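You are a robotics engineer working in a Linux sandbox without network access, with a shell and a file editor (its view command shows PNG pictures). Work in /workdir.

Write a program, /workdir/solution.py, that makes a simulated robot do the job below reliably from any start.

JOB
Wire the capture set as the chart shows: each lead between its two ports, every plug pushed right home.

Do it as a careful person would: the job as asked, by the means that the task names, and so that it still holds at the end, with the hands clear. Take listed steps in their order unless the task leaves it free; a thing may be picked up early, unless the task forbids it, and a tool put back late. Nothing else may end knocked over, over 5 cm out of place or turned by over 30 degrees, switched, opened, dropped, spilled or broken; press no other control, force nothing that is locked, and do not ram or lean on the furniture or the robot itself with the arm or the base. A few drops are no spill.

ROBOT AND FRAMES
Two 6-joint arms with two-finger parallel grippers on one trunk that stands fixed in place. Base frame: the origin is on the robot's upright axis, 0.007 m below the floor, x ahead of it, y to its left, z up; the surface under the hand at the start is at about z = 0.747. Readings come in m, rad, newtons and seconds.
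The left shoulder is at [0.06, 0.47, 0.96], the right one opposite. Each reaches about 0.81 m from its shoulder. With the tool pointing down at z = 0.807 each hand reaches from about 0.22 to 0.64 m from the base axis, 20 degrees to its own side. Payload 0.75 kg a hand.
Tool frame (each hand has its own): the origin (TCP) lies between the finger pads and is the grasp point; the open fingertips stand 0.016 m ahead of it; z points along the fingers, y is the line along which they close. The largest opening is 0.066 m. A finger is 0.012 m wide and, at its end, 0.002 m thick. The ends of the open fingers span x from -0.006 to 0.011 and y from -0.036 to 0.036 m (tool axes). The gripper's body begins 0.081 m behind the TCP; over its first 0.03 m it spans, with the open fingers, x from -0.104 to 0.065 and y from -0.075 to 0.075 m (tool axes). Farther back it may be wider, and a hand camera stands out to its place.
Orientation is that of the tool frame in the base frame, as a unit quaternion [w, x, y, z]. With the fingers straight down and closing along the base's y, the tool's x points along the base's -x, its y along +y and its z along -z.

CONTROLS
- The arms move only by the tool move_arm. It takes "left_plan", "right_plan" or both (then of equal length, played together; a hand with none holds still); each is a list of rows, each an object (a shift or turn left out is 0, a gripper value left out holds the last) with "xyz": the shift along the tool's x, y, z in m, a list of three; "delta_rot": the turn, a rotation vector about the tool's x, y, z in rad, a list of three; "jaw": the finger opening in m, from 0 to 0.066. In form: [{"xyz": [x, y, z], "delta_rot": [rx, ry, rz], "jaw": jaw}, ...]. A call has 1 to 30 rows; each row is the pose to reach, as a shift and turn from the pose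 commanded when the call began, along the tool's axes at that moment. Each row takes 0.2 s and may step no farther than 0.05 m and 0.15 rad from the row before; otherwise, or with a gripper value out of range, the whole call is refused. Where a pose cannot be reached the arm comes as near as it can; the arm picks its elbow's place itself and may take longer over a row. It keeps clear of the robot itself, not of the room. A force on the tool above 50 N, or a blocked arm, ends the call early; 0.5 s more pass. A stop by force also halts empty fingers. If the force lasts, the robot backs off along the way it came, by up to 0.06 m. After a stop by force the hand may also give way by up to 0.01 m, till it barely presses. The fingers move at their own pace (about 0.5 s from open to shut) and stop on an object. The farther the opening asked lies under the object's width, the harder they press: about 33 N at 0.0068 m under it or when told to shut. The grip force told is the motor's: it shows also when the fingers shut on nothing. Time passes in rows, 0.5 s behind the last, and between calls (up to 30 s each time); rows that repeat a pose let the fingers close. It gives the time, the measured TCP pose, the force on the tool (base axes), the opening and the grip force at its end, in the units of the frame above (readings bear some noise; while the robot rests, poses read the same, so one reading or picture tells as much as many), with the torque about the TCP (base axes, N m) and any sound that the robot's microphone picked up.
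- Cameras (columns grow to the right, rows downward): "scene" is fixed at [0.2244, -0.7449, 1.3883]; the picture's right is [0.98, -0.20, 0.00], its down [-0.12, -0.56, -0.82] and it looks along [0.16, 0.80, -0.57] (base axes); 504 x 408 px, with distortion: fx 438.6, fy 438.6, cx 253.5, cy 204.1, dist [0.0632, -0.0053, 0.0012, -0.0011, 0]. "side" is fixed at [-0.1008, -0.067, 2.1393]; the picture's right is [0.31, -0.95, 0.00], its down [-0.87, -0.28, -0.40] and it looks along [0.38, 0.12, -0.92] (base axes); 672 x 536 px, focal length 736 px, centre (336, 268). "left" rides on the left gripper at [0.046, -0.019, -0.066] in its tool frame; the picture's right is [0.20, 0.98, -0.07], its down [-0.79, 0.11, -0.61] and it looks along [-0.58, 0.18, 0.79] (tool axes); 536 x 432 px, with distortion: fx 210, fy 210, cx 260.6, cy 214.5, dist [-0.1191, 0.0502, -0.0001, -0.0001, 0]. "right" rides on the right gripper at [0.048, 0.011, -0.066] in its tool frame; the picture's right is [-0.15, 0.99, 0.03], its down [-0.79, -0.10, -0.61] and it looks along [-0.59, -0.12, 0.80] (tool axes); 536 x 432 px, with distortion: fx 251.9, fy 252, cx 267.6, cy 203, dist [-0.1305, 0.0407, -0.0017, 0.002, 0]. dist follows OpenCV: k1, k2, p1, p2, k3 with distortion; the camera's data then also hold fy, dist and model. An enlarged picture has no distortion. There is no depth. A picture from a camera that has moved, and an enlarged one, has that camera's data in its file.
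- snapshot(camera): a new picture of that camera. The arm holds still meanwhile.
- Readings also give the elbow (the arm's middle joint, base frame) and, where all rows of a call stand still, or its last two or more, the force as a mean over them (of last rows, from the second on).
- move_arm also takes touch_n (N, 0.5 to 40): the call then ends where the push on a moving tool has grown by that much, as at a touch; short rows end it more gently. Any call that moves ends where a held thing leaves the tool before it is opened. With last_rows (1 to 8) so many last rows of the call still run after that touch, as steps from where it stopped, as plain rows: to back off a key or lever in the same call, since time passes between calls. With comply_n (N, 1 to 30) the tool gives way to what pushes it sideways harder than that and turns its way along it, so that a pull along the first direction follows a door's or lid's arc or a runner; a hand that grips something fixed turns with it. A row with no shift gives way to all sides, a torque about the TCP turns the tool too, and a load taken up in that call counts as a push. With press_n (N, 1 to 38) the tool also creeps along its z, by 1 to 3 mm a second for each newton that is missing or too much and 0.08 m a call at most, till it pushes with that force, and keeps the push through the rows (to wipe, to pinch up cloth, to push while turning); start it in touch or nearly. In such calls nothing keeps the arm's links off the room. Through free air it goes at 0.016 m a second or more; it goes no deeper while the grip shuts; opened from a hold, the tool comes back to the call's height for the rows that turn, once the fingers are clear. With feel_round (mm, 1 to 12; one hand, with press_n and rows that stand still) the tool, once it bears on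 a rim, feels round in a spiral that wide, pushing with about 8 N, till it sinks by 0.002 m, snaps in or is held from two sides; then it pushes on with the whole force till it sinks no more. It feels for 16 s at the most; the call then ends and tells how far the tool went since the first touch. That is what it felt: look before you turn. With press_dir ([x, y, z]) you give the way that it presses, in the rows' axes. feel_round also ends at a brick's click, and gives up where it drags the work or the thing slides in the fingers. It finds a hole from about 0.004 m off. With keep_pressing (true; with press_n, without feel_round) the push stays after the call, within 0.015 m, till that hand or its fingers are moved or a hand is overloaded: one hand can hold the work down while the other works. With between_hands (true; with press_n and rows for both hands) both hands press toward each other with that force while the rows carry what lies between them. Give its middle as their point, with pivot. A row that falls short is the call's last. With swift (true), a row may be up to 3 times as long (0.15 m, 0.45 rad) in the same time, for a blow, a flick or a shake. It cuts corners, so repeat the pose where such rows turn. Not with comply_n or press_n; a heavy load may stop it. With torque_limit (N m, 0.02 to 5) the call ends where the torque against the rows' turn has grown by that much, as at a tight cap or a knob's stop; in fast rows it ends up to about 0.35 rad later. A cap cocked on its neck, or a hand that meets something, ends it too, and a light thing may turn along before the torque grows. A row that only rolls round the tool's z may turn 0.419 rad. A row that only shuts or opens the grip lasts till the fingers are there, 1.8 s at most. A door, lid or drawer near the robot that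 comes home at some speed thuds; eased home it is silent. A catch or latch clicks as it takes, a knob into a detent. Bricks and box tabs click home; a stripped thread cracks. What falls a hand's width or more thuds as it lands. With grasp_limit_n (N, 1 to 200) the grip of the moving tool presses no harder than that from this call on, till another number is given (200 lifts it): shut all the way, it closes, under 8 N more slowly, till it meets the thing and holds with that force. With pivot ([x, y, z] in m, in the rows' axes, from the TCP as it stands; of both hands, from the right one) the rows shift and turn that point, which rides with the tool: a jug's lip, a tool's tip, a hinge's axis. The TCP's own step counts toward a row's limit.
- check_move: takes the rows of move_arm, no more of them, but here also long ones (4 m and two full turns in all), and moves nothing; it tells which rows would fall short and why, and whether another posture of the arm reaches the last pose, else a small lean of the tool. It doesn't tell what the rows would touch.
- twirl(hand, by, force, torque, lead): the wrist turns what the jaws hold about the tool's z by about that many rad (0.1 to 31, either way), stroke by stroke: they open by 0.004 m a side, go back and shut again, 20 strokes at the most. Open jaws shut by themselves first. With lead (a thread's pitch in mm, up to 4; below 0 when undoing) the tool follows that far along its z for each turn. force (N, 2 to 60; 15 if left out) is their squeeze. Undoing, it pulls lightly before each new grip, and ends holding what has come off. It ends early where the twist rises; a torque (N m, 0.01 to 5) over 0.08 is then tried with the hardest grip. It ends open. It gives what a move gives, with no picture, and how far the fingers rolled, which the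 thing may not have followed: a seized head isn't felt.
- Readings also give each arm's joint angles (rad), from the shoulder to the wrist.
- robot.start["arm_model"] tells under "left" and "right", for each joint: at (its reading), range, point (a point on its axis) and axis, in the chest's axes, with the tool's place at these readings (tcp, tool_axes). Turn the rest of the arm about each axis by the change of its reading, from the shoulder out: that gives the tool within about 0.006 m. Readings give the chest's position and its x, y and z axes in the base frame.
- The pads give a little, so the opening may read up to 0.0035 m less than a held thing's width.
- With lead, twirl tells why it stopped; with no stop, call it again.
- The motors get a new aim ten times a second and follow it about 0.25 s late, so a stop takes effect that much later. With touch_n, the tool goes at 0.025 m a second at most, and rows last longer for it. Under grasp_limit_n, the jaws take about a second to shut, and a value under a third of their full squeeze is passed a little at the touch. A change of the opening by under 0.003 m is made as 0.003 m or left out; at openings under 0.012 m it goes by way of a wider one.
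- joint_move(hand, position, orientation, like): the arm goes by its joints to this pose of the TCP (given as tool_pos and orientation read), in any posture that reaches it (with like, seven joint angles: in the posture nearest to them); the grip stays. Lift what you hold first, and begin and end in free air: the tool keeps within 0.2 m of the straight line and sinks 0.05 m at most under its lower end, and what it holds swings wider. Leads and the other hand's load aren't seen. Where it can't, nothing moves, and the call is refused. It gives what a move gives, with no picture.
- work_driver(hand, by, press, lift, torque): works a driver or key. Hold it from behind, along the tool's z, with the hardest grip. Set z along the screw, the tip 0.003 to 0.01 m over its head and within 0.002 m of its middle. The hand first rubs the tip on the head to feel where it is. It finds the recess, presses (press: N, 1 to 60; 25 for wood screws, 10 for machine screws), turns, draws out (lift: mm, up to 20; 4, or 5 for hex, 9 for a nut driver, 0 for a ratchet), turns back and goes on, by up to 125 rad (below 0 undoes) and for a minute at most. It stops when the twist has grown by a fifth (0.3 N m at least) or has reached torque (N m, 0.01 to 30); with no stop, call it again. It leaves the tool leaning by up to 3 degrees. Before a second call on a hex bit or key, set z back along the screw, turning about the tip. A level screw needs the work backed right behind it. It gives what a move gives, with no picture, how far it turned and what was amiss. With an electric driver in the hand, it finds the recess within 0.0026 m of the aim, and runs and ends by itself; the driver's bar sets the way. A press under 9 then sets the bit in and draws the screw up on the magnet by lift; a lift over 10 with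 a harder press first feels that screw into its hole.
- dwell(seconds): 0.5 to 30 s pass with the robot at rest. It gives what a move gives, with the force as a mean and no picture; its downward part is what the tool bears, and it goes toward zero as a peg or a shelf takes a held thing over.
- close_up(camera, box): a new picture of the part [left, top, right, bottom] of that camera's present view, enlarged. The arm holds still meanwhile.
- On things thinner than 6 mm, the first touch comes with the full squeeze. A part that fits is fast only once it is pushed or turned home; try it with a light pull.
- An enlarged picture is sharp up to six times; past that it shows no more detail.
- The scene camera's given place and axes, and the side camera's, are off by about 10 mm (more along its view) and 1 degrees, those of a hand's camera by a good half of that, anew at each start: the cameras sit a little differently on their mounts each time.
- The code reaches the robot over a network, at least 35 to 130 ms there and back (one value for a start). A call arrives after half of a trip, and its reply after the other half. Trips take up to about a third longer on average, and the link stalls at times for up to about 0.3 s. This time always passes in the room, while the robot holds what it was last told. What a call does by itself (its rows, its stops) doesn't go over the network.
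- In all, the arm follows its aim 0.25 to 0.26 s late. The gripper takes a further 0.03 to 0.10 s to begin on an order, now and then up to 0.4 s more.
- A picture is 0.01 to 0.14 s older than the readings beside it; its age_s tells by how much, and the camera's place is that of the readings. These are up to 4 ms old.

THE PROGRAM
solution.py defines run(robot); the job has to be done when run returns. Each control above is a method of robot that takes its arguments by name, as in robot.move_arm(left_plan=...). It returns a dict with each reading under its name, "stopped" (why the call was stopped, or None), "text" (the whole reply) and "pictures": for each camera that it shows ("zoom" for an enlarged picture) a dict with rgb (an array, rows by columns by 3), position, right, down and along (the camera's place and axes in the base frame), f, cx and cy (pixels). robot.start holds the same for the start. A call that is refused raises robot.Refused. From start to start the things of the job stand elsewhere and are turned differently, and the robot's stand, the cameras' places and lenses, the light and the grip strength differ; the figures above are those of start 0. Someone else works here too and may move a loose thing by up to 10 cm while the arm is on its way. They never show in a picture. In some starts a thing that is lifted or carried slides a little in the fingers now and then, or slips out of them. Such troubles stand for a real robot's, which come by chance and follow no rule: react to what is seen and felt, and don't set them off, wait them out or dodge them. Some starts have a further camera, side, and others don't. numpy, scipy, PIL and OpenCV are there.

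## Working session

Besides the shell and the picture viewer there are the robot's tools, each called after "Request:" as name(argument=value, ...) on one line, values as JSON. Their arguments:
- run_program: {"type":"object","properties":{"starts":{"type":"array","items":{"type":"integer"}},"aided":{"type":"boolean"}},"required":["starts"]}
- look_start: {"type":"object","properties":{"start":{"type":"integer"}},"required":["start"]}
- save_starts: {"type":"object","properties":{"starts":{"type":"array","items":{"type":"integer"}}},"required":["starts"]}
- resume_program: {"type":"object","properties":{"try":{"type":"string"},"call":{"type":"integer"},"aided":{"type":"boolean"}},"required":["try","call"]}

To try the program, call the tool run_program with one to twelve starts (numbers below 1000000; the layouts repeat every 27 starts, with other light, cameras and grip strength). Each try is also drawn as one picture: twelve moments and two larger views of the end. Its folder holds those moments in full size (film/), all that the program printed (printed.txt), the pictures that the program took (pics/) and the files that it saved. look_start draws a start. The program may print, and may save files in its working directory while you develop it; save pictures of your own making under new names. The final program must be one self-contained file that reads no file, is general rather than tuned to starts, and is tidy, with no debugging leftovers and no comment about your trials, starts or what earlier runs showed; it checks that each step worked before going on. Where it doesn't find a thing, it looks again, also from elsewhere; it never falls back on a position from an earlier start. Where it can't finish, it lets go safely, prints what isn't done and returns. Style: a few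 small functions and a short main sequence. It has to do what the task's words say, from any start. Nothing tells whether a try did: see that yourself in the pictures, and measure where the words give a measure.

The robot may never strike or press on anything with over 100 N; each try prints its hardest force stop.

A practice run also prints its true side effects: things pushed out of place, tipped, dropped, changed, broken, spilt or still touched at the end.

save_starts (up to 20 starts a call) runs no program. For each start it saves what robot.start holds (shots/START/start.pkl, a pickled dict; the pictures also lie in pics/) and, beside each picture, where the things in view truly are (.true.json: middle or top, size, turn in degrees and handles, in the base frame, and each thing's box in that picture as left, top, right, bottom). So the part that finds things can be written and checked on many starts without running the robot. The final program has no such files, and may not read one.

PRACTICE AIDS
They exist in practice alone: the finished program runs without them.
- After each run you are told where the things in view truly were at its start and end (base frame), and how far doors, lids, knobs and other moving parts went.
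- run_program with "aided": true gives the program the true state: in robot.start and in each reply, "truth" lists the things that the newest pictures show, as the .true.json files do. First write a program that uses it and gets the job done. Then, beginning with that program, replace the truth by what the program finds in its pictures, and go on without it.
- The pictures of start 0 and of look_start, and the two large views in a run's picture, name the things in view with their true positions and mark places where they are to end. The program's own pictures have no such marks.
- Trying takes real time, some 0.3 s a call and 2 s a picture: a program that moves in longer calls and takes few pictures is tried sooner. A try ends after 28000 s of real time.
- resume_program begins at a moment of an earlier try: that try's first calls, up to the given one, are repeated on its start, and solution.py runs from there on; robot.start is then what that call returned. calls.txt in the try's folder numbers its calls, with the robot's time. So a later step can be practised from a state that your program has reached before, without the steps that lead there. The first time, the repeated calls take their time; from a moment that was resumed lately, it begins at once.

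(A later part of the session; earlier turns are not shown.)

```bash
cd /workdir; ls; ls dev dev/parts; cd dev; cp -r parts parts_v6; wc -l parts/*; cat build.py
```

```text
dev
pics
runs
shots
solution.py
start0
view
dev:
__pycache__
an1.py
an10.py
an11.py
an12.py
an13.py
an14.py
an15.py
an16.py
an17.py
an18.py
an19.py
an2.py
an20.py
an3.py
an4.py
an5.py
an6.py
an7.py
an8.py
an9.py
build.py
cal.py
cal2.py
core.py
core_v1.py
ed.py
ex.py
exp1.py
exp2.py
exp3.py
exp4.py
exp5.py
exp6.py
hm.py
last.py
lg.py
lib0.py
maps.py
mont.py
none.py
parts
parts_v1
parts_v2
parts_v3
parts_v4
parts_v5
pv.py
rec.py
replay.py
sd.py
sd2.py
sd3.py
sfm.py
sm.py
st.py
tr.py
v1.py
v2.py
v3.py

dev/parts:
00_head.py
10_geom.py
20_arm.py
30_row.py
35_calib.py
40_plug.py
45_plan.py
50_job.py
   17 parts/00_head.py
  137 parts/10_geom.py
  247 parts/20_arm.py
  144 parts/30_row.py
   60 parts/35_calib.py
  186 parts/40_plug.py
  188 parts/45_plan.py
  257 parts/50_job.py
 1236 total
import glob,sys,re
src=''.join(open(f).read() for f in sorted(glob.glob('/workdir/dev/parts/*.py'))).rstrip()+'\n'
open('/workdir/dev/core.py','w').write(src+'\nimport os\ndef log(*a):\n    if os.environ.get("V"): print(*a)\ndef tru(*a): return None\n')
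if len(sys.argv)>1:
    if sys.argv[1]=='final': open('/workdir/solution.py','w').write(re.sub(r'(?m)^ *log\(.*\n','',src))
    else: open('/workdir/solution.py','w').write(src.replace('print(f"{move.port} needs','log(f"{move.port} needs')+'\n'+open('/workdir/dev/rec.py').read()+'\n'+open(sys.argv[1]).read())
```

```bash
cd /workdir/dev; cat parts/00_head* parts/10_geom* parts/20_arm*
```

```text
"""Wire the capture set: each lead between its two ports, every plug pushed home."""

import itertools
from collections import namedtuple
from contextlib import suppress

import cv2
import numpy as np
from scipy import ndimage
from scipy.sparse.csgraph import dijkstra
from scipy.spatial.transform import Rotation


class Trouble(Exception):
    """A step did not work."""


# ---------------------------------------------------------------- geometry

UP = np.array([0.0, 0.0, 1.0])
inv = np.linalg.inv
norm = np.linalg.norm


def unit(v):
    return v / (norm(v, axis=-1, keepdims=True) + 1e-12)


def frame(shift=(0, 0, 0), turn=(0, 0, 0)):
    """The 4 x 4 pose with this origin and this rotation vector."""
    pose = np.eye(4)
    pose[:3, :3] = cv2.Rodrigues(np.asarray(turn, float))[0]
    pose[:3, 3] = shift
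    return pose


def turn_of(pose):
    return Rotation.from_matrix(pose[:3, :3]).as_rotvec()


def heading(pose):
    return np.arctan2(pose[1, 0], pose[0, 0])


def facing(point, way):
    """The level pose at this point whose x goes this way."""
    return frame(point, UP * np.arctan2(way[1], way[0]))


def moved(pose, shift):
    return frame(shift) @ pose


def place(pose, points):
    return (np.reshape(points, (-1, 3)) @ pose[:3, :3].T + pose[:3, 3]).reshape(np.shape(points))


def leaning(tilt):
    """The tool in a level frame: fingers down, their tips swung ahead by tilt degrees."""
    return frame(turn=(0, np.pi - np.radians(tilt), 0))


def tool_at(point, tilt=0, yaw=0, roll=0):
    return frame(point, UP * np.radians(yaw)) @ frame(turn=(np.radians(roll), 0, 0)) @ leaning(tilt)


def pieces(start, end, count):
    """A line cut into segments, as an array count x 2 x coordinates."""
    stops = np.linspace(start, end, count + 1)
    return np.stack([stops[:-1], stops[1:]], 1)


def grid(*axes):
    return np.stack(np.meshgrid(*axes, indexing="ij"), -1)


def search(score, reach, step):
    """The best of the values within reach, by ever finer grids, and its score."""
    tries = grid(*[np.arange(-round(r / s), round(r / s) + 1) * s for r, s in zip(reach, step)])
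    for finer in (2, 4, 8, 16):
        tries = tries.reshape(-1, len(step))
        scores = score(tries)
        best = tries[scores.argmax()]
        tries = best + grid(*[np.arange(-2, 3) * s / finer if r else [0] for r, s in zip(reach, step)])
    return best, scores.max()


def solve(residuals, spread, start=None, rounds=4):
    """Robust Gauss-Newton: residuals come in sigmas, spread is the prior sigma of each unknown."""
    spread = np.asarray(spread, float)
    x = np.zeros(len(spread)) if start is None else start / spread
    for k in range(rounds):
        r = residuals(x * spread)
        slopes = np.array([residuals((x + d) * spread) - r for d in np.eye(len(x)) * 1e-4]).T * 1e4
        step = np.zeros(len(x))
        for tolerance in (300, 20, 6, 2, 2) if k == 0 else (2, 2):
            weighed = slopes.T / (1 + ((r + slopes @ step) / tolerance) ** 2)
            step = -np.linalg.solve(weighed @ slopes + np.eye(len(x)), weighed @ r + x)
        x = x + step
    return x * spread


# ---------------------------------------------------------------- pictures

def lookup(image, pixels, outside=np.nan):
    """The image's values at pixel places, for an array of places of any shape."""
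    flat = pixels.reshape(-1, 2).astype(np.float32)
    padded = np.resize(flat, (len(flat) // 1024 + 1, 1024, 2))
    values = cv2.remap(image, padded, None, cv2.INTER_LINEAR, borderValue=(outside,) * 4)
    return values.reshape(-1, *image.shape[2:])[:len(flat)].reshape(pixels.shape[:-1] + image.shape[2:])


def blur(image, sigma):
    return cv2.GaussianBlur(image, (0, 0), sigma)


def camera_pose(picture):
    axes = np.array([picture["right"], picture["down"], picture["along"]]).T
    return frame(picture["position"], turn_of(axes))


class View:
    """An undistorted picture with the pose of its camera; what it doesn't show is NaN."""

    def __init__(self, rgb, pose, focal, centre):
        self.rgb, self.told, self.focal, self.centre = np.float32(rgb), pose, focal, np.array(centre)
        self.grey = self.rgb.mean(2)

    @property
    def pose(self):
        return self.told

    def pixels(self, points, pose=None):
        local = place(inv(self.pose if pose is None else pose), points)
        return local[..., :2] / np.maximum(local[..., 2:], 1e-4) * self.focal + self.centre

    def off_line(self, points, other):
        """How far the lines of sight to these points pass from the other point."""
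        return norm(np.cross(unit(points - self.pose[:3, 3]), other - self.pose[:3, 3]), axis=-1)

    def around(self, point, radius):
        """The part round this point, seen head-on at four pixels to the millimetre."""
        local, half = place(inv(self.pose), point), round(radius * 4000)
        pose = self.pose @ frame(turn=unit(np.cross(UP, local)) * np.arccos(unit(local)[2]))
        rays = grid(np.arange(-half, half), np.arange(-half, half), [4000 * norm(local)])[:, :, 0].swapaxes(0, 1)
        return View(lookup(self.rgb, self.pixels(place(pose, rays))), pose, 4000 * norm(local), (half, half))


def edge_steps(image, ends, gap):
    """The change of the image across segments (pixel ends): its value on their left less that on their right."""
    middle, normal = ends.mean(-2), unit(ends[..., 1, :] - ends[..., 0, :])[..., ::-1] * [gap, -gap]
    return np.nan_to_num(lookup(image, middle + normal) - lookup(image, middle - normal))


# ---------------------------------------------------------------- arms

JOINTS = [0, 1, 3, 4, 5, 6]                                     # the model's third joint is a blank
STIFFNESS = np.array([200, 200, 200, 40, 200, 40.0])            # N m / rad
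FRICTION_LAG = np.array([[-3, -30, -9, -12, -7, -2], [3, 9, 10, 0, 5, 9]]) / 1000   # rad, turning down / up
OPEN = 0.066
WHOLE = (0, 0, 536, 432)
TIP_CORNERS = np.array([[-0.0021, 0, 0.016], [0.0075, 0, 0.016]])


class Chain:
    """Kinematics of one arm, kept to the postures with the wrist bent downwards."""

    def __init__(self, start, name):
        model, chest = start["arm_model"][name], np.array(start["chest position"])
        self.rest = np.array(model["at"])[JOINTS]
        self.points = np.array(model["point"])[JOINTS] + chest
        self.axes = unit(np.array(model["axis"])[JOINTS])
        self.tool = frame(model["tcp"] + chest, turn_of(np.array(model["tool_axes"]).T))
        self.ends = np.array(model["range"])[JOINTS] + [0.004, -0.004]
        self.limits = self.ends + [0.04, -0.04]
        self.limits[2, 0], self.limits[3], self.limits[4, 0] = 0.12, (-1.8, 1.8), 0.2

    def forward(self, q):
        """The tool's pose and the Jacobian at these joint angles."""
        pose, axes, points = np.eye(4), [], []
        for axis, point, angle in zip(self.axes, self.points, q - self.rest):
            axes.append(pose[:3, :3] @ axis)
            points.append(place(pose, point))
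            joint = frame(turn=axis * angle)
            joint[:3, 3] = point - joint[:3, :3] @ point
            pose = pose @ joint
        pose = pose @ self.tool
        return pose, np.hstack([np.cross(axes, pose[:3, 3] - points), axes]).T

    def pose(self, q):
        return self.forward(q)[0]

    def angles(self, goal, q, limited=True):
        """The joint angles near q for this pose, or None if it is out of reach."""
        if limited and place(goal, (0, 0, -0.2))[0] < 0.19:
            return None                                         # the wrist would meet the robot's body
        for _ in range(40):
            pose, jacobian = self.forward(q)
            miss = np.r_[goal[:3, 3] - pose[:3, 3], turn_of(goal[:3, :3] @ pose[:3, :3].T)]
            if np.abs(miss).max() < 1e-5:
                return q
            step = np.linalg.solve(jacobian.T @ jacobian + 1e-5 * np.eye(6), jacobian.T @ miss)
            q = q + step * min(1, 0.3 / np.abs(step).max())
            if limited:
                q = np.clip(q, *self.limits.T)
        return None if limited else q


def between(start, goal, step, turn_step):
    """Evenly spaced poses on the straight way, the goal included."""
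    shift, turn = goal[:3, 3] - start[:3, 3], turn_of(inv(start) @ goal)
    count = int(max(norm(shift) / step, norm(turn) / turn_step)) + 1
    return [moved(start @ frame(turn=turn * t), shift * t) for t in np.arange(1, count + 1) / count]


def finger_outline(jaw, length):
    """Corners of one finger as the hand's camera sees it: down its front edge, along its tip, up its back."""
    front, back = TIP_CORNERS + [[0, jaw / 2, 0], [0, jaw / 2 + 0.0025, 0]]
    return np.array([front + np.array([-0.35, 0.094, -1]) * length, front, back - [0, 0.0025, 0],
                     back, back + np.array([0.208, 0.42, -1]) * length])


class HandView(View):
    """A picture by a hand's camera, whose pose follows the calibration."""

    def __init__(self, picture, arm):
        super().__init__(picture["rgb"], camera_pose(picture), picture["f"], (picture["cx"], picture["cy"]))
        self.arm, self.jaw = arm, arm.width
        self.read = arm.chain.angles(self.told @ inv(arm.told_mount), arm.read, False)

    @property
    def pose(self):
        return self.arm.chain.pose(self.read + self.arm.offsets) @ self.arm.mount

    def blank_fingers(self):
        covered = np.zeros(self.grey.shape, np.uint8)
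        corners = finger_outline(self.jaw - 0.002, 0.045) + [0, 0, 0.001]
        corners = np.r_[corners, corners[[-1, 0]] + [0, 0.06, 0], corners[:1] + [-0.06, 0, -0.05]]
        for side in (1, -1):
            cv2.fillPoly(covered, [self.pixels(corners * [1, side, 1], self.arm.mount).astype(np.int32)], 1)
        self.rgb[covered > 0] = self.grey[covered > 0] = np.nan


class Arm:
    """One arm with its camera. Poses are true ones: the readings, corrected by the calibration."""

    def __init__(self, robot, name):
        self.robot, self.name = robot, name
        self.side = 1 if name == "left" else -1
        self.chain = Chain(robot.start, name)
        self.offsets = np.zeros(6)                              # true joint angles less the read ones
        self.lag = FRICTION_LAG.copy()
        self.take(robot.start)
        self.command, self.in_step, self.snaps, self.pops = self.read, False, 0, 0
        self.told_mount = inv(self.pose) @ camera_pose(robot.start["pictures"][name])
        self.mount, self.tips_seen = self.told_mount, None
        self.lens = robot.start["pictures"][name]

    def take(self, reply):
        w, *xyz = reply[self.name + "_orientation"]
        pose = frame(reply[self.name + "_tool_pos"], Rotation.from_quat([*xyz, w]).as_rotvec())
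        self.read = self.chain.angles(pose, np.array(reply[self.name + "_joint angles"])[JOINTS], False)
        self.force = np.array(reply[self.name + "_force"])
        self.width = reply[self.name + "_width"]

    @property
    def q(self):
        return self.read + self.offsets

    @property
    def pose(self):
        return self.chain.pose(self.q)

    def solve(self, goal):
        q = self.chain.angles(goal, self.chain.rest)
        inside = q is not None and self.chain.limits[5, 0] < q[5] - self.offsets[5] < self.chain.limits[5, 1]
        return q if inside else None

    def reaches(self, goal):
        return self.solve(goal) is not None

    def send(self, commands, jaw=None, **options):
        """Play these commanded joint angles, a row each."""
        commands, poses = np.clip(commands, *self.chain.ends.T), [self.chain.pose(self.command)]
        for q in commands:
            poses += between(poses[-1], self.chain.pose(q), 0.045, 0.14)
        for first in range(1, len(poses), 30):
            steps = [inv(poses[first - 1]) @ pose for pose in poses[first:first + 30]]
            rows = [{"xyz": step[:3, 3].tolist(), "delta_rot": turn_of(step).tolist()} for step in steps]
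            if jaw is not None:
                rows[0]["jaw"] = float(jaw)
            reply = self.robot.move_arm(**{self.name + "_plan": rows}, **options)
            self.take(reply)
            self.snaps += "snap" in reply["text"]
            self.pops += "pop" in reply["text"]
            if reply["stopped"] or "out of reach" in reply["text"]:
                self.command, self.in_step = self.read, False
                raise Trouble(f"the {self.name} arm {reply['stopped'] or 'fell short'}")
        self.command = commands[-1]

    def follow(self, path, jaw=None, push=(0, 0, 0)):
        """Run through true joint angles to a gentle stop, leading each joint by its friction and by the last push."""
        path = [self.q, *path]
        path[-1:] = [path[-1] + (path[-2] - path[-1]) * rest for rest in (0.45, 0.15, 0.04, 0, 0)]
        way, commands, turned_at = np.zeros(6), [], self.q
        for k, (before, q) in enumerate(zip(path, path[1:]), 2 - len(path)):
            now = np.where(np.abs(q - before) > 2e-5, np.sign(q - before), way)
            turned_at, way = np.where(now == way, turned_at, before), now
            lead = self.lag.mean(0) + way * (self.lag[1] - self.lag[0]) / 2
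            strain = self.chain.forward(q)[1][:3].T @ push / STIFFNESS * np.interp(k, [-5, -1], [0, 1])
            commands.append(q - self.offsets + lead + strain)
        self.send(commands, jaw)
        surprise = self.command - self.read - lead
        for j in np.flatnonzero((np.abs(path[-1] - turned_at) > 0.015) & (np.abs(surprise) < 0.025)):
            if not np.any(push):
                self.lag[int(way[j] > 0), j] += 0.4 * surprise[j]

    def line(self, goal, step):
        path = [self.q]
        for pose in between(self.pose, goal, step, 0.1):
            path.append(self.chain.angles(pose, path[-1], False))
        return path[1:]

    def move(self, goal, step=0.01, **how):
        """A short straight move."""
        path = self.line(goal, step)
        if np.abs(np.diff([self.q, *path], axis=0)).max() > 0.6 or norm(self.chain.pose(path[-1]) - goal) > 0.003:
            raise Trouble(f"the {self.name} arm can't go that way")
        self.follow(path, **how)

    def swing(self, goal, jaw=None, step=0.035):
        """A long move: the fingers go straight, the wrist goes by its joints and so stays off its dead point."""
        end = None if goal is None else self.solve(goal)
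        if end is None:
            raise Trouble(f"the {self.name} arm can't reach there")
        poses = between(self.pose, goal, step, 3 * step)
        path = np.linspace(self.q, end, len(poses) + 1)[1:]
        for q, wanted in zip(path, poses):
            for _ in range(3):
                pose, jacobian = self.chain.forward(q)
                slopes = jacobian[:3, :3]
                q[:3] += np.linalg.solve(slopes.T @ slopes + 1e-3 * np.eye(3), slopes.T @ (wanted - pose)[:3, 3])
        self.follow(path, jaw)

    def press(self, force, wiggle=False):
        """Push with this force from where the tool stands, yielding to all sides; a wiggle swings a level push round."""
        jacobian = self.chain.forward(self.q)[1]
        step = self.chain.angles(moved(self.pose, unit(force) * 0.0015), self.q, False) - self.q
        lead = self.lag.mean(0) + np.tanh(step / 0.0005) * (self.lag[1] - self.lag[0]) / 2
        round_about = [force + 0.5 * np.cos(angle) * np.cross(force, UP * self.side) + 0.37 * np.sin(angle) * norm(force) * UP
                       for angle in np.arange(8) * np.pi / 4]
        forces = [*round_about, force] if wiggle else [force] * 2
        self.send([self.read + step + lead + jacobian[:3].T @ push / STIFFNESS for push in forces])

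    def relax(self):
        self.send(np.linspace(self.command, self.read + self.lag.mean(0), 5)[1:])

    def grip(self, jaw, limit=200):
        self.send([self.command] * 5, jaw, grasp_limit_n=limit)

    def get_in_step(self):
        """Rows count from the commanded pose, which a stop blurs: name it anew."""
        pose = self.chain.pose(self.command)
        x, y, z, w = Rotation.from_matrix(pose[:3, :3]).as_quat()
        self.take(self.robot.joint_move(hand=self.name, position=pose[:3, 3].tolist(), orientation=[w, x, y, z],
                                        like=np.insert(self.command, 2, 0).tolist()))
        self.in_step = True

    def look(self, box=WHOLE):
        reply = self.robot.close_up(camera=self.name, box=[int(edge) for edge in box])
        view = HandView(reply["pictures"]["zoom"], self)
        self.read = view.read
        if self.tips_seen is not None:
            view.blank_fingers()
        return view

    def find_fingers(self, view):
        """Learn from the open fingers' outline how the camera sits on the hand."""
        corners = finger_outline(view.jaw, 0.03)
        edges = np.r_[pieces(*corners[:2], 10), pieces(*corners[1:3], 5), pieces(*corners[3:], 10)]
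        edges = np.r_[edges, edges[:, ::-1] * [1, -1, 1]]
        image = blur(view.grey, 2) / (np.median(view.grey) + 8)
        shift, fit = search(lambda shifts: np.tanh(3 * edge_steps(
            image, view.pixels(edges + shifts[:, None, None], self.told_mount), 2)).mean(1), [0.024] * 3, [0.0012] * 3)
        log('fingers', shift * 1000, round(fit, 2))
        if fit > 0.35:
            self.mount = moved(self.told_mount, -shift)
            self.tips_seen = place(inv(self.mount), TIP_CORNERS.mean(0))

    def look_at(self, point, radius):
        """An enlarged picture of what lies within this radius of the point."""
        lens, local = self.lens, place(inv(self.pose @ self.mount), point)
        matrix = np.array([[lens["f"], 0, lens["cx"]], [0, lens["f"], lens["cy"]], [0, 0, 1]])
        dist = np.array(lens.get("dist", np.zeros(5)), float)
        middle = cv2.projectPoints(local[None], np.zeros(3), np.zeros(3), matrix, dist)[0].ravel()
        size = np.array(WHOLE[2:])
        half = size * np.clip(lens["f"] * radius / max(local[2], 0.01) / size[1], 1 / 12, 1 / 2)
        middle = np.clip(middle, half, size - half)
        return self.look([*(middle - half), *(middle + half)])
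```

```bash
cd /workdir/dev; cat parts/50_job*
```

```text
# ---------------------------------------------------------------- handling plugs

def holds(arm, shape):
    return -0.003 < arm.width - shape.width < 0.0002


def close_on(arm, plug):
    """Grip the plug, and give the tool's pose in its frame."""
    arm.grip(0)
    if arm.width < plug.shape.height - 0.006:
        raise Trouble(f"the fingers missed the {plug.colour} plug")
    x, _, z = place(inv(plug.pose), arm.pose[:3, 3])
    flip = np.pi * (arm.pose[:3, 1] @ plug.pose[:3, 1] < 0)
    tilt = np.degrees(np.arcsin(arm.pose[:3, 2] @ plug.pose[:3, 0])) * np.cos(flip)
    return frame((x, 0, z), UP * flip) @ leaning(tilt)


def come_down(arm, grasp, height):
    """Lower the fingers to this height over the grasp, making up for how the arm strays, and close them lightly."""
    arm.move(moved(grasp, UP * 0.017), 0.004)
    drift = (arm.pose - grasp)[:3, 3] - UP * 0.017
    arm.move(moved(grasp, UP * height - 0.7 * drift), 0.004)
    arm.grip(0, 3)


def pick_up(bench, move):
    """Look closely at the plug, press it flat between the fingers, grip it and lift it. Gives the hold on it."""
    arm, plug, cord = move.arm, move.plug, move.plug.shape == CORD
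    arm.swing(lifted(bench, plug.pose @ move.hold), jaw_for(plug.shape))
    arm.move(moved(plug.pose @ move.hold, UP * 0.03))
    plug = fit_plug(arm.look_at(plug.pose[:3, 3], 0.04), plug, (*((0, 0.007) if cord else (0.012, 0.012)), 0, 0, 0, 0.3))
    log(' hover', arm.robot.n, round(plug.fit, 2), (inv(move.plug.pose) @ plug.pose)[:2, 3] * 1000, tru(arm, plug))
    if plug.fit < (0.25 if cord else 0.45) or not clears_boxes(bench, plug.pose @ move.hold):
        raise Trouble(f"the {plug.colour} lead isn't where it was")
    come_down(arm, plug.pose @ move.hold, -0.004 if cord else 0.004)
    for force in () if cord else (4, 8):
        arm.press(-force * UP)
    arm.relax()
    hold = close_on(arm, plug)
    log(' grip', round((arm.width - plug.shape.width) * 1000, 1), (hold - move.hold)[:3, 3] * 1000, tru(arm, plug._replace(pose=arm.pose @ inv(hold))))
    arm.move(moved(arm.pose, UP * 0.012), 0.006)
    return hold


def set_down(arm, bench, tool, shape):
    """Lay down what the hand holds; a cord is drawn along low, a plug is lifted over other leads."""
    if shape != CORD:
        arm.move(lifted(bench, moved(arm.pose, UP * (tool - arm.pose)[2, 3])))
        arm.swing(lifted(bench, tool), step=0.015)
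    arm.swing(moved(tool, UP * 0.012), step=0.01)
    arm.move(tool, 0.004, push=-2 * UP)
    arm.grip(jaw_for(shape))
    arm.move(moved(arm.pose, UP * LIFT))


def way_to(goal, pose, shape):
    """The way of a plug's tip from this pose to the goal, in the goal's axes."""
    tip = np.array([shape.length / 2 + shape.nose, 0, 0])
    return tip - place(inv(goal) @ pose, tip)


def nose_in(arm, mouth, hold, shape):
    """Bring the held plug to the pose where its tip meets the port, after dry runs to learn how the arm strays."""
    bias = np.zeros(3)
    for gain in (1, 0.5, 0.4):
        arm.move(mouth @ frame(bias - [0.022, 0, 0]) @ hold, 0.008)
        arm.move(mouth @ frame(bias - [0.004, 0, 0]) @ hold, 0.004)
        miss = [0.004, 0, 0] - way_to(mouth, arm.pose @ inv(hold), shape)
        log('  aim', miss * 1000)
        if norm(miss) > 0.01:
            raise Trouble("the lead holds the plug back")
        bias -= gain * miss
        if gain < 1 and norm(miss[1:]) < 0.001:
            break
    arm.move(mouth @ frame(bias - [0.02, 0, 0]) @ hold, 0.008)
    arm.move(mouth @ frame(bias + [0.002, 0, 0]) @ hold, 0.004)


def push_home(arm, seat, hold, plug):
    """Wiggle and push harder and harder, till the plug snaps home or is stuck. Gives how far it stays out."""
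    snaps, gaps = arm.snaps, []
    for force in (3, 6, 9, 12, 15, 18, 21, 21, 24):
        way = way_to(seat, arm.pose @ inv(hold), plug.shape)
        gaps.append(way[0])
        log('  in', (force,), tipat(arm, seat, hold, plug))
        outside = force > 12 and gaps[0] - gaps[-1] < 0.0015 and gaps[-1] > plug.shape.nose - 0.003
        if arm.snaps > snaps or outside or gaps[-1] < -0.005 or norm(arm.force) > 40 or not arm.in_step:
            break
        with suppress(Trouble):
            arm.press(seat[:3, :3] @ [force, *np.clip(3000 * way[1:], -force / 3, force / 3)], wiggle=True)
    log('  end', (len(gaps) * 3 - 3,), arm.snaps > snaps, tipat(arm, seat, hold, plug))
    with suppress(Trouble):
        arm.relax()
    return gaps[-1]


def ease_out(arm, seat, hold, plug):
    """Wiggle a plug that is stuck halfway back out of its port."""
    for force in range(5, 15):
        if way_to(seat, arm.pose @ inv(hold), plug.shape)[0] < plug.shape.nose:
            arm.press(-force * seat[:3, 0], wiggle=True)


def leave_in_port(arm, seat, shape):
    arm.grip(jaw_for(shape))
    arm.move(moved(arm.pose, UP * 0.025 - seat[:3, 0] * 0.004), 0.007)


def plug_in(arm, seat, hold, plug):
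    """Push the held plug home and let go, trying a little higher and lower if need be. False if it doesn't go in."""
    snaps = arm.snaps
    for z in (0, 0.0018, -0.0018):
        aim = moved(seat, UP * z)
        nose_in(arm, aim @ frame((-plug.shape.nose, 0, 0)), hold, plug.shape)
        gap = push_home(arm, aim, hold, plug)
        if arm.snaps > snaps:
            leave_in_port(arm, seat, plug.shape)
            return True
        ease_out(arm, aim, hold, plug)
        if gap < -0.005 or not holds(arm, plug.shape) or not arm.in_step:       # it has slid in the fingers
            break
    arm.move(seat @ frame((-0.04, 0, 0)) @ hold)
    return False


def let_go(arm, bench):
    """Lay whatever the hand holds on the table and lift the hand off; after a further stop, open it where it is."""
    with suppress(Trouble):
        if 0.0015 < arm.width < 0.022:
            height = place(arm.pose, TIP_CORNERS)[:, 2].min() - bench.table
            back = moved(lifted(bench, arm.pose), -UP * LIFT)
            arm.move(back)
            arm.move(moved(back, UP * (0.004 - height)))
    for _ in range(3):
        with suppress(Trouble):
            arm.grip(max(arm.width, 0.032))
            arm.move(lifted(bench, arm.pose))
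            break


def carry_out(survey, move):
    """Do one move; True if its plug has snapped into its port."""
    bench, (arm, plug, port, _, spot) = survey.bench, move
    hold = pick_up(bench, move)
    if spot is None and holds(arm, plug.shape) and can_plug(arm, bench, port, hold):
        arm.move(lifted(bench, plug.pose @ hold))
        arm.swing(bench.seat(port) @ frame((-0.045, 0, 0.02)) @ hold, step=0.015)
        log(' held', tru(arm, plug._replace(pose=arm.pose @ inv(hold))))
        if plug_in(arm, bench.seat(port), hold, plug):
            return True
    if spot is None:
        spot = next((spot for spot in handy_spots(survey, plug, port) if can_pick(arm, bench, spot @ hold)), None)
    log(' lay down', spot is not None and spot[:2, 3] * 1000)
    if spot is None:
        raise Trouble(f"there is no good place for the {plug.colour} plug")
    set_down(arm, bench, spot @ hold, plug.shape)
    return False


def push_again(survey, move):
    """Take hold of a plug that hangs in its port and push it home; True if it has snapped in."""
    arm, plug, seat, snaps = move.arm, move.plug, survey.bench.seat(move.port), move.arm.snaps
    arm.swing(lifted(survey.bench, plug.pose @ move.hold), jaw_for(plug.shape))
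    arm.move(moved(plug.pose @ move.hold, UP * 0.03))
    come_down(arm, plug.pose @ move.hold, 0)
    hold = close_on(arm, plug)
    push_home(arm, seat, hold, plug)
    if arm.snaps > snaps:
        leave_in_port(arm, seat, plug.shape)
    elif not plug_in(arm, seat, hold, plug):
        raise Trouble(f"the {plug.colour} plug doesn't go in")
    return True


# ---------------------------------------------------------------- the job

def inspect(bench, port):
    """The plug in this port as a hand's camera shows it from close by, or None."""
    seat = bench.seat(port)
    arm = max(bench.arms, key=lambda arm: arm.side * seat[1, 3])
    arm.swing(first_reachable(arm, (seat @ tool_at((x, 0, 0.03), tilt) for x in (-0.02, -0.05) for tilt in tilts_near(20))))
    guess = Plug(COLOUR[port], bench.shape(port), seat @ frame((-0.005, 0, 0)), 0)
    plug = fit_plug(arm.look_at(seat[:3, 3], 0.035), guess, (0.008, 0.003, 0, 0, 0, 0))
    log(' home?', port, arm.robot.n, round(plug.fit, 2), (inv(seat) @ plug.pose)[:2, 3] * 1000, tru(arm, plug))
    retire(arm, bench)
    return plug if plug.fit > 0.38 else None


def hanging_plug(survey):
    """A move for a plug that doesn't show on the table because it hangs in its port, or None."""
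    for port in survey.empty:
        if port not in survey.plugs and (plug := inspect(survey.bench, port)):
            for arm, hold in plugging_holds(survey.bench, plug, port):
                return Move(arm, plug, port, hold, None)
    return None


def take_turn(bench, home, tried):
    """Look, make one move, and note a plug that has snapped in and shows in its port."""
    survey = look_over(bench, [port for port in ORDER if port not in home])
    hanging = hanging_plug(survey)
    move = hanging or choose_move(survey, tried)
    log(report(survey, move))
    if move is None:
        raise Trouble("no loose lead is in sight and in reach")
    try:
        snapped = push_again(survey, move) if hanging else carry_out(survey, move)
    except Trouble as trouble:
        log(' TROUBLE', trouble, move.arm.robot.n)
        print(f"{move.port} needs another try: {trouble}.")
        snapped = False
        let_go(move.arm, bench)
    retire(move.arm, bench)
    if snapped and (plug := inspect(bench, move.port)):
        home[move.port] = plug


def check_ports(bench, home, play):
    """Strike off the plugs that no longer sit where they snapped in."""
    for port, before in list(home.items()):
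        plug = inspect(bench, port)
        if plug is None or (inv(before.pose) @ plug.pose)[0, 3] < -play:
            del home[port]


def wire(bench, home):
    """Fill the ports one by one, and check them all after the sound of a plug coming out and at the end."""
    tried = {port: [] for port in ORDER}
    for _ in range(45):
        pops = [arm.pops for arm in bench.arms]
        take_turn(bench, home, tried)
        popped = pops != [arm.pops for arm in bench.arms]
        if popped or len(home) == len(ORDER):
            log('== %d None' % bench.arms[0].robot.n)
            check_ports(bench, home, 0.0025 if popped else 0.004)
        if len(home) == len(ORDER):
            break


def run(robot):
    log((robot := Rec(robot)).n)
    bench, home = Bench([Arm(robot, "left"), Arm(robot, "right")]), {}
    try:
        for arm in bench.arms[::-1]:
            retire(arm, bench)
        for arm in bench.arms:
            calibrate(arm, bench)
            retire(arm, bench)
        log(keep_state(bench))
        wire(bench, home)
    except (Trouble, robot.Refused) as trouble:
        print(f"Stopped: {trouble}.")
        for arm in bench.arms:
            let_go(arm, bench)
    empty = [port for port in ORDER if port not in home]
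    print(f"Not plugged in: {', '.join(empty)}." if empty else "All leads are plugged in.")
    log(verdict(robot, bench))
```

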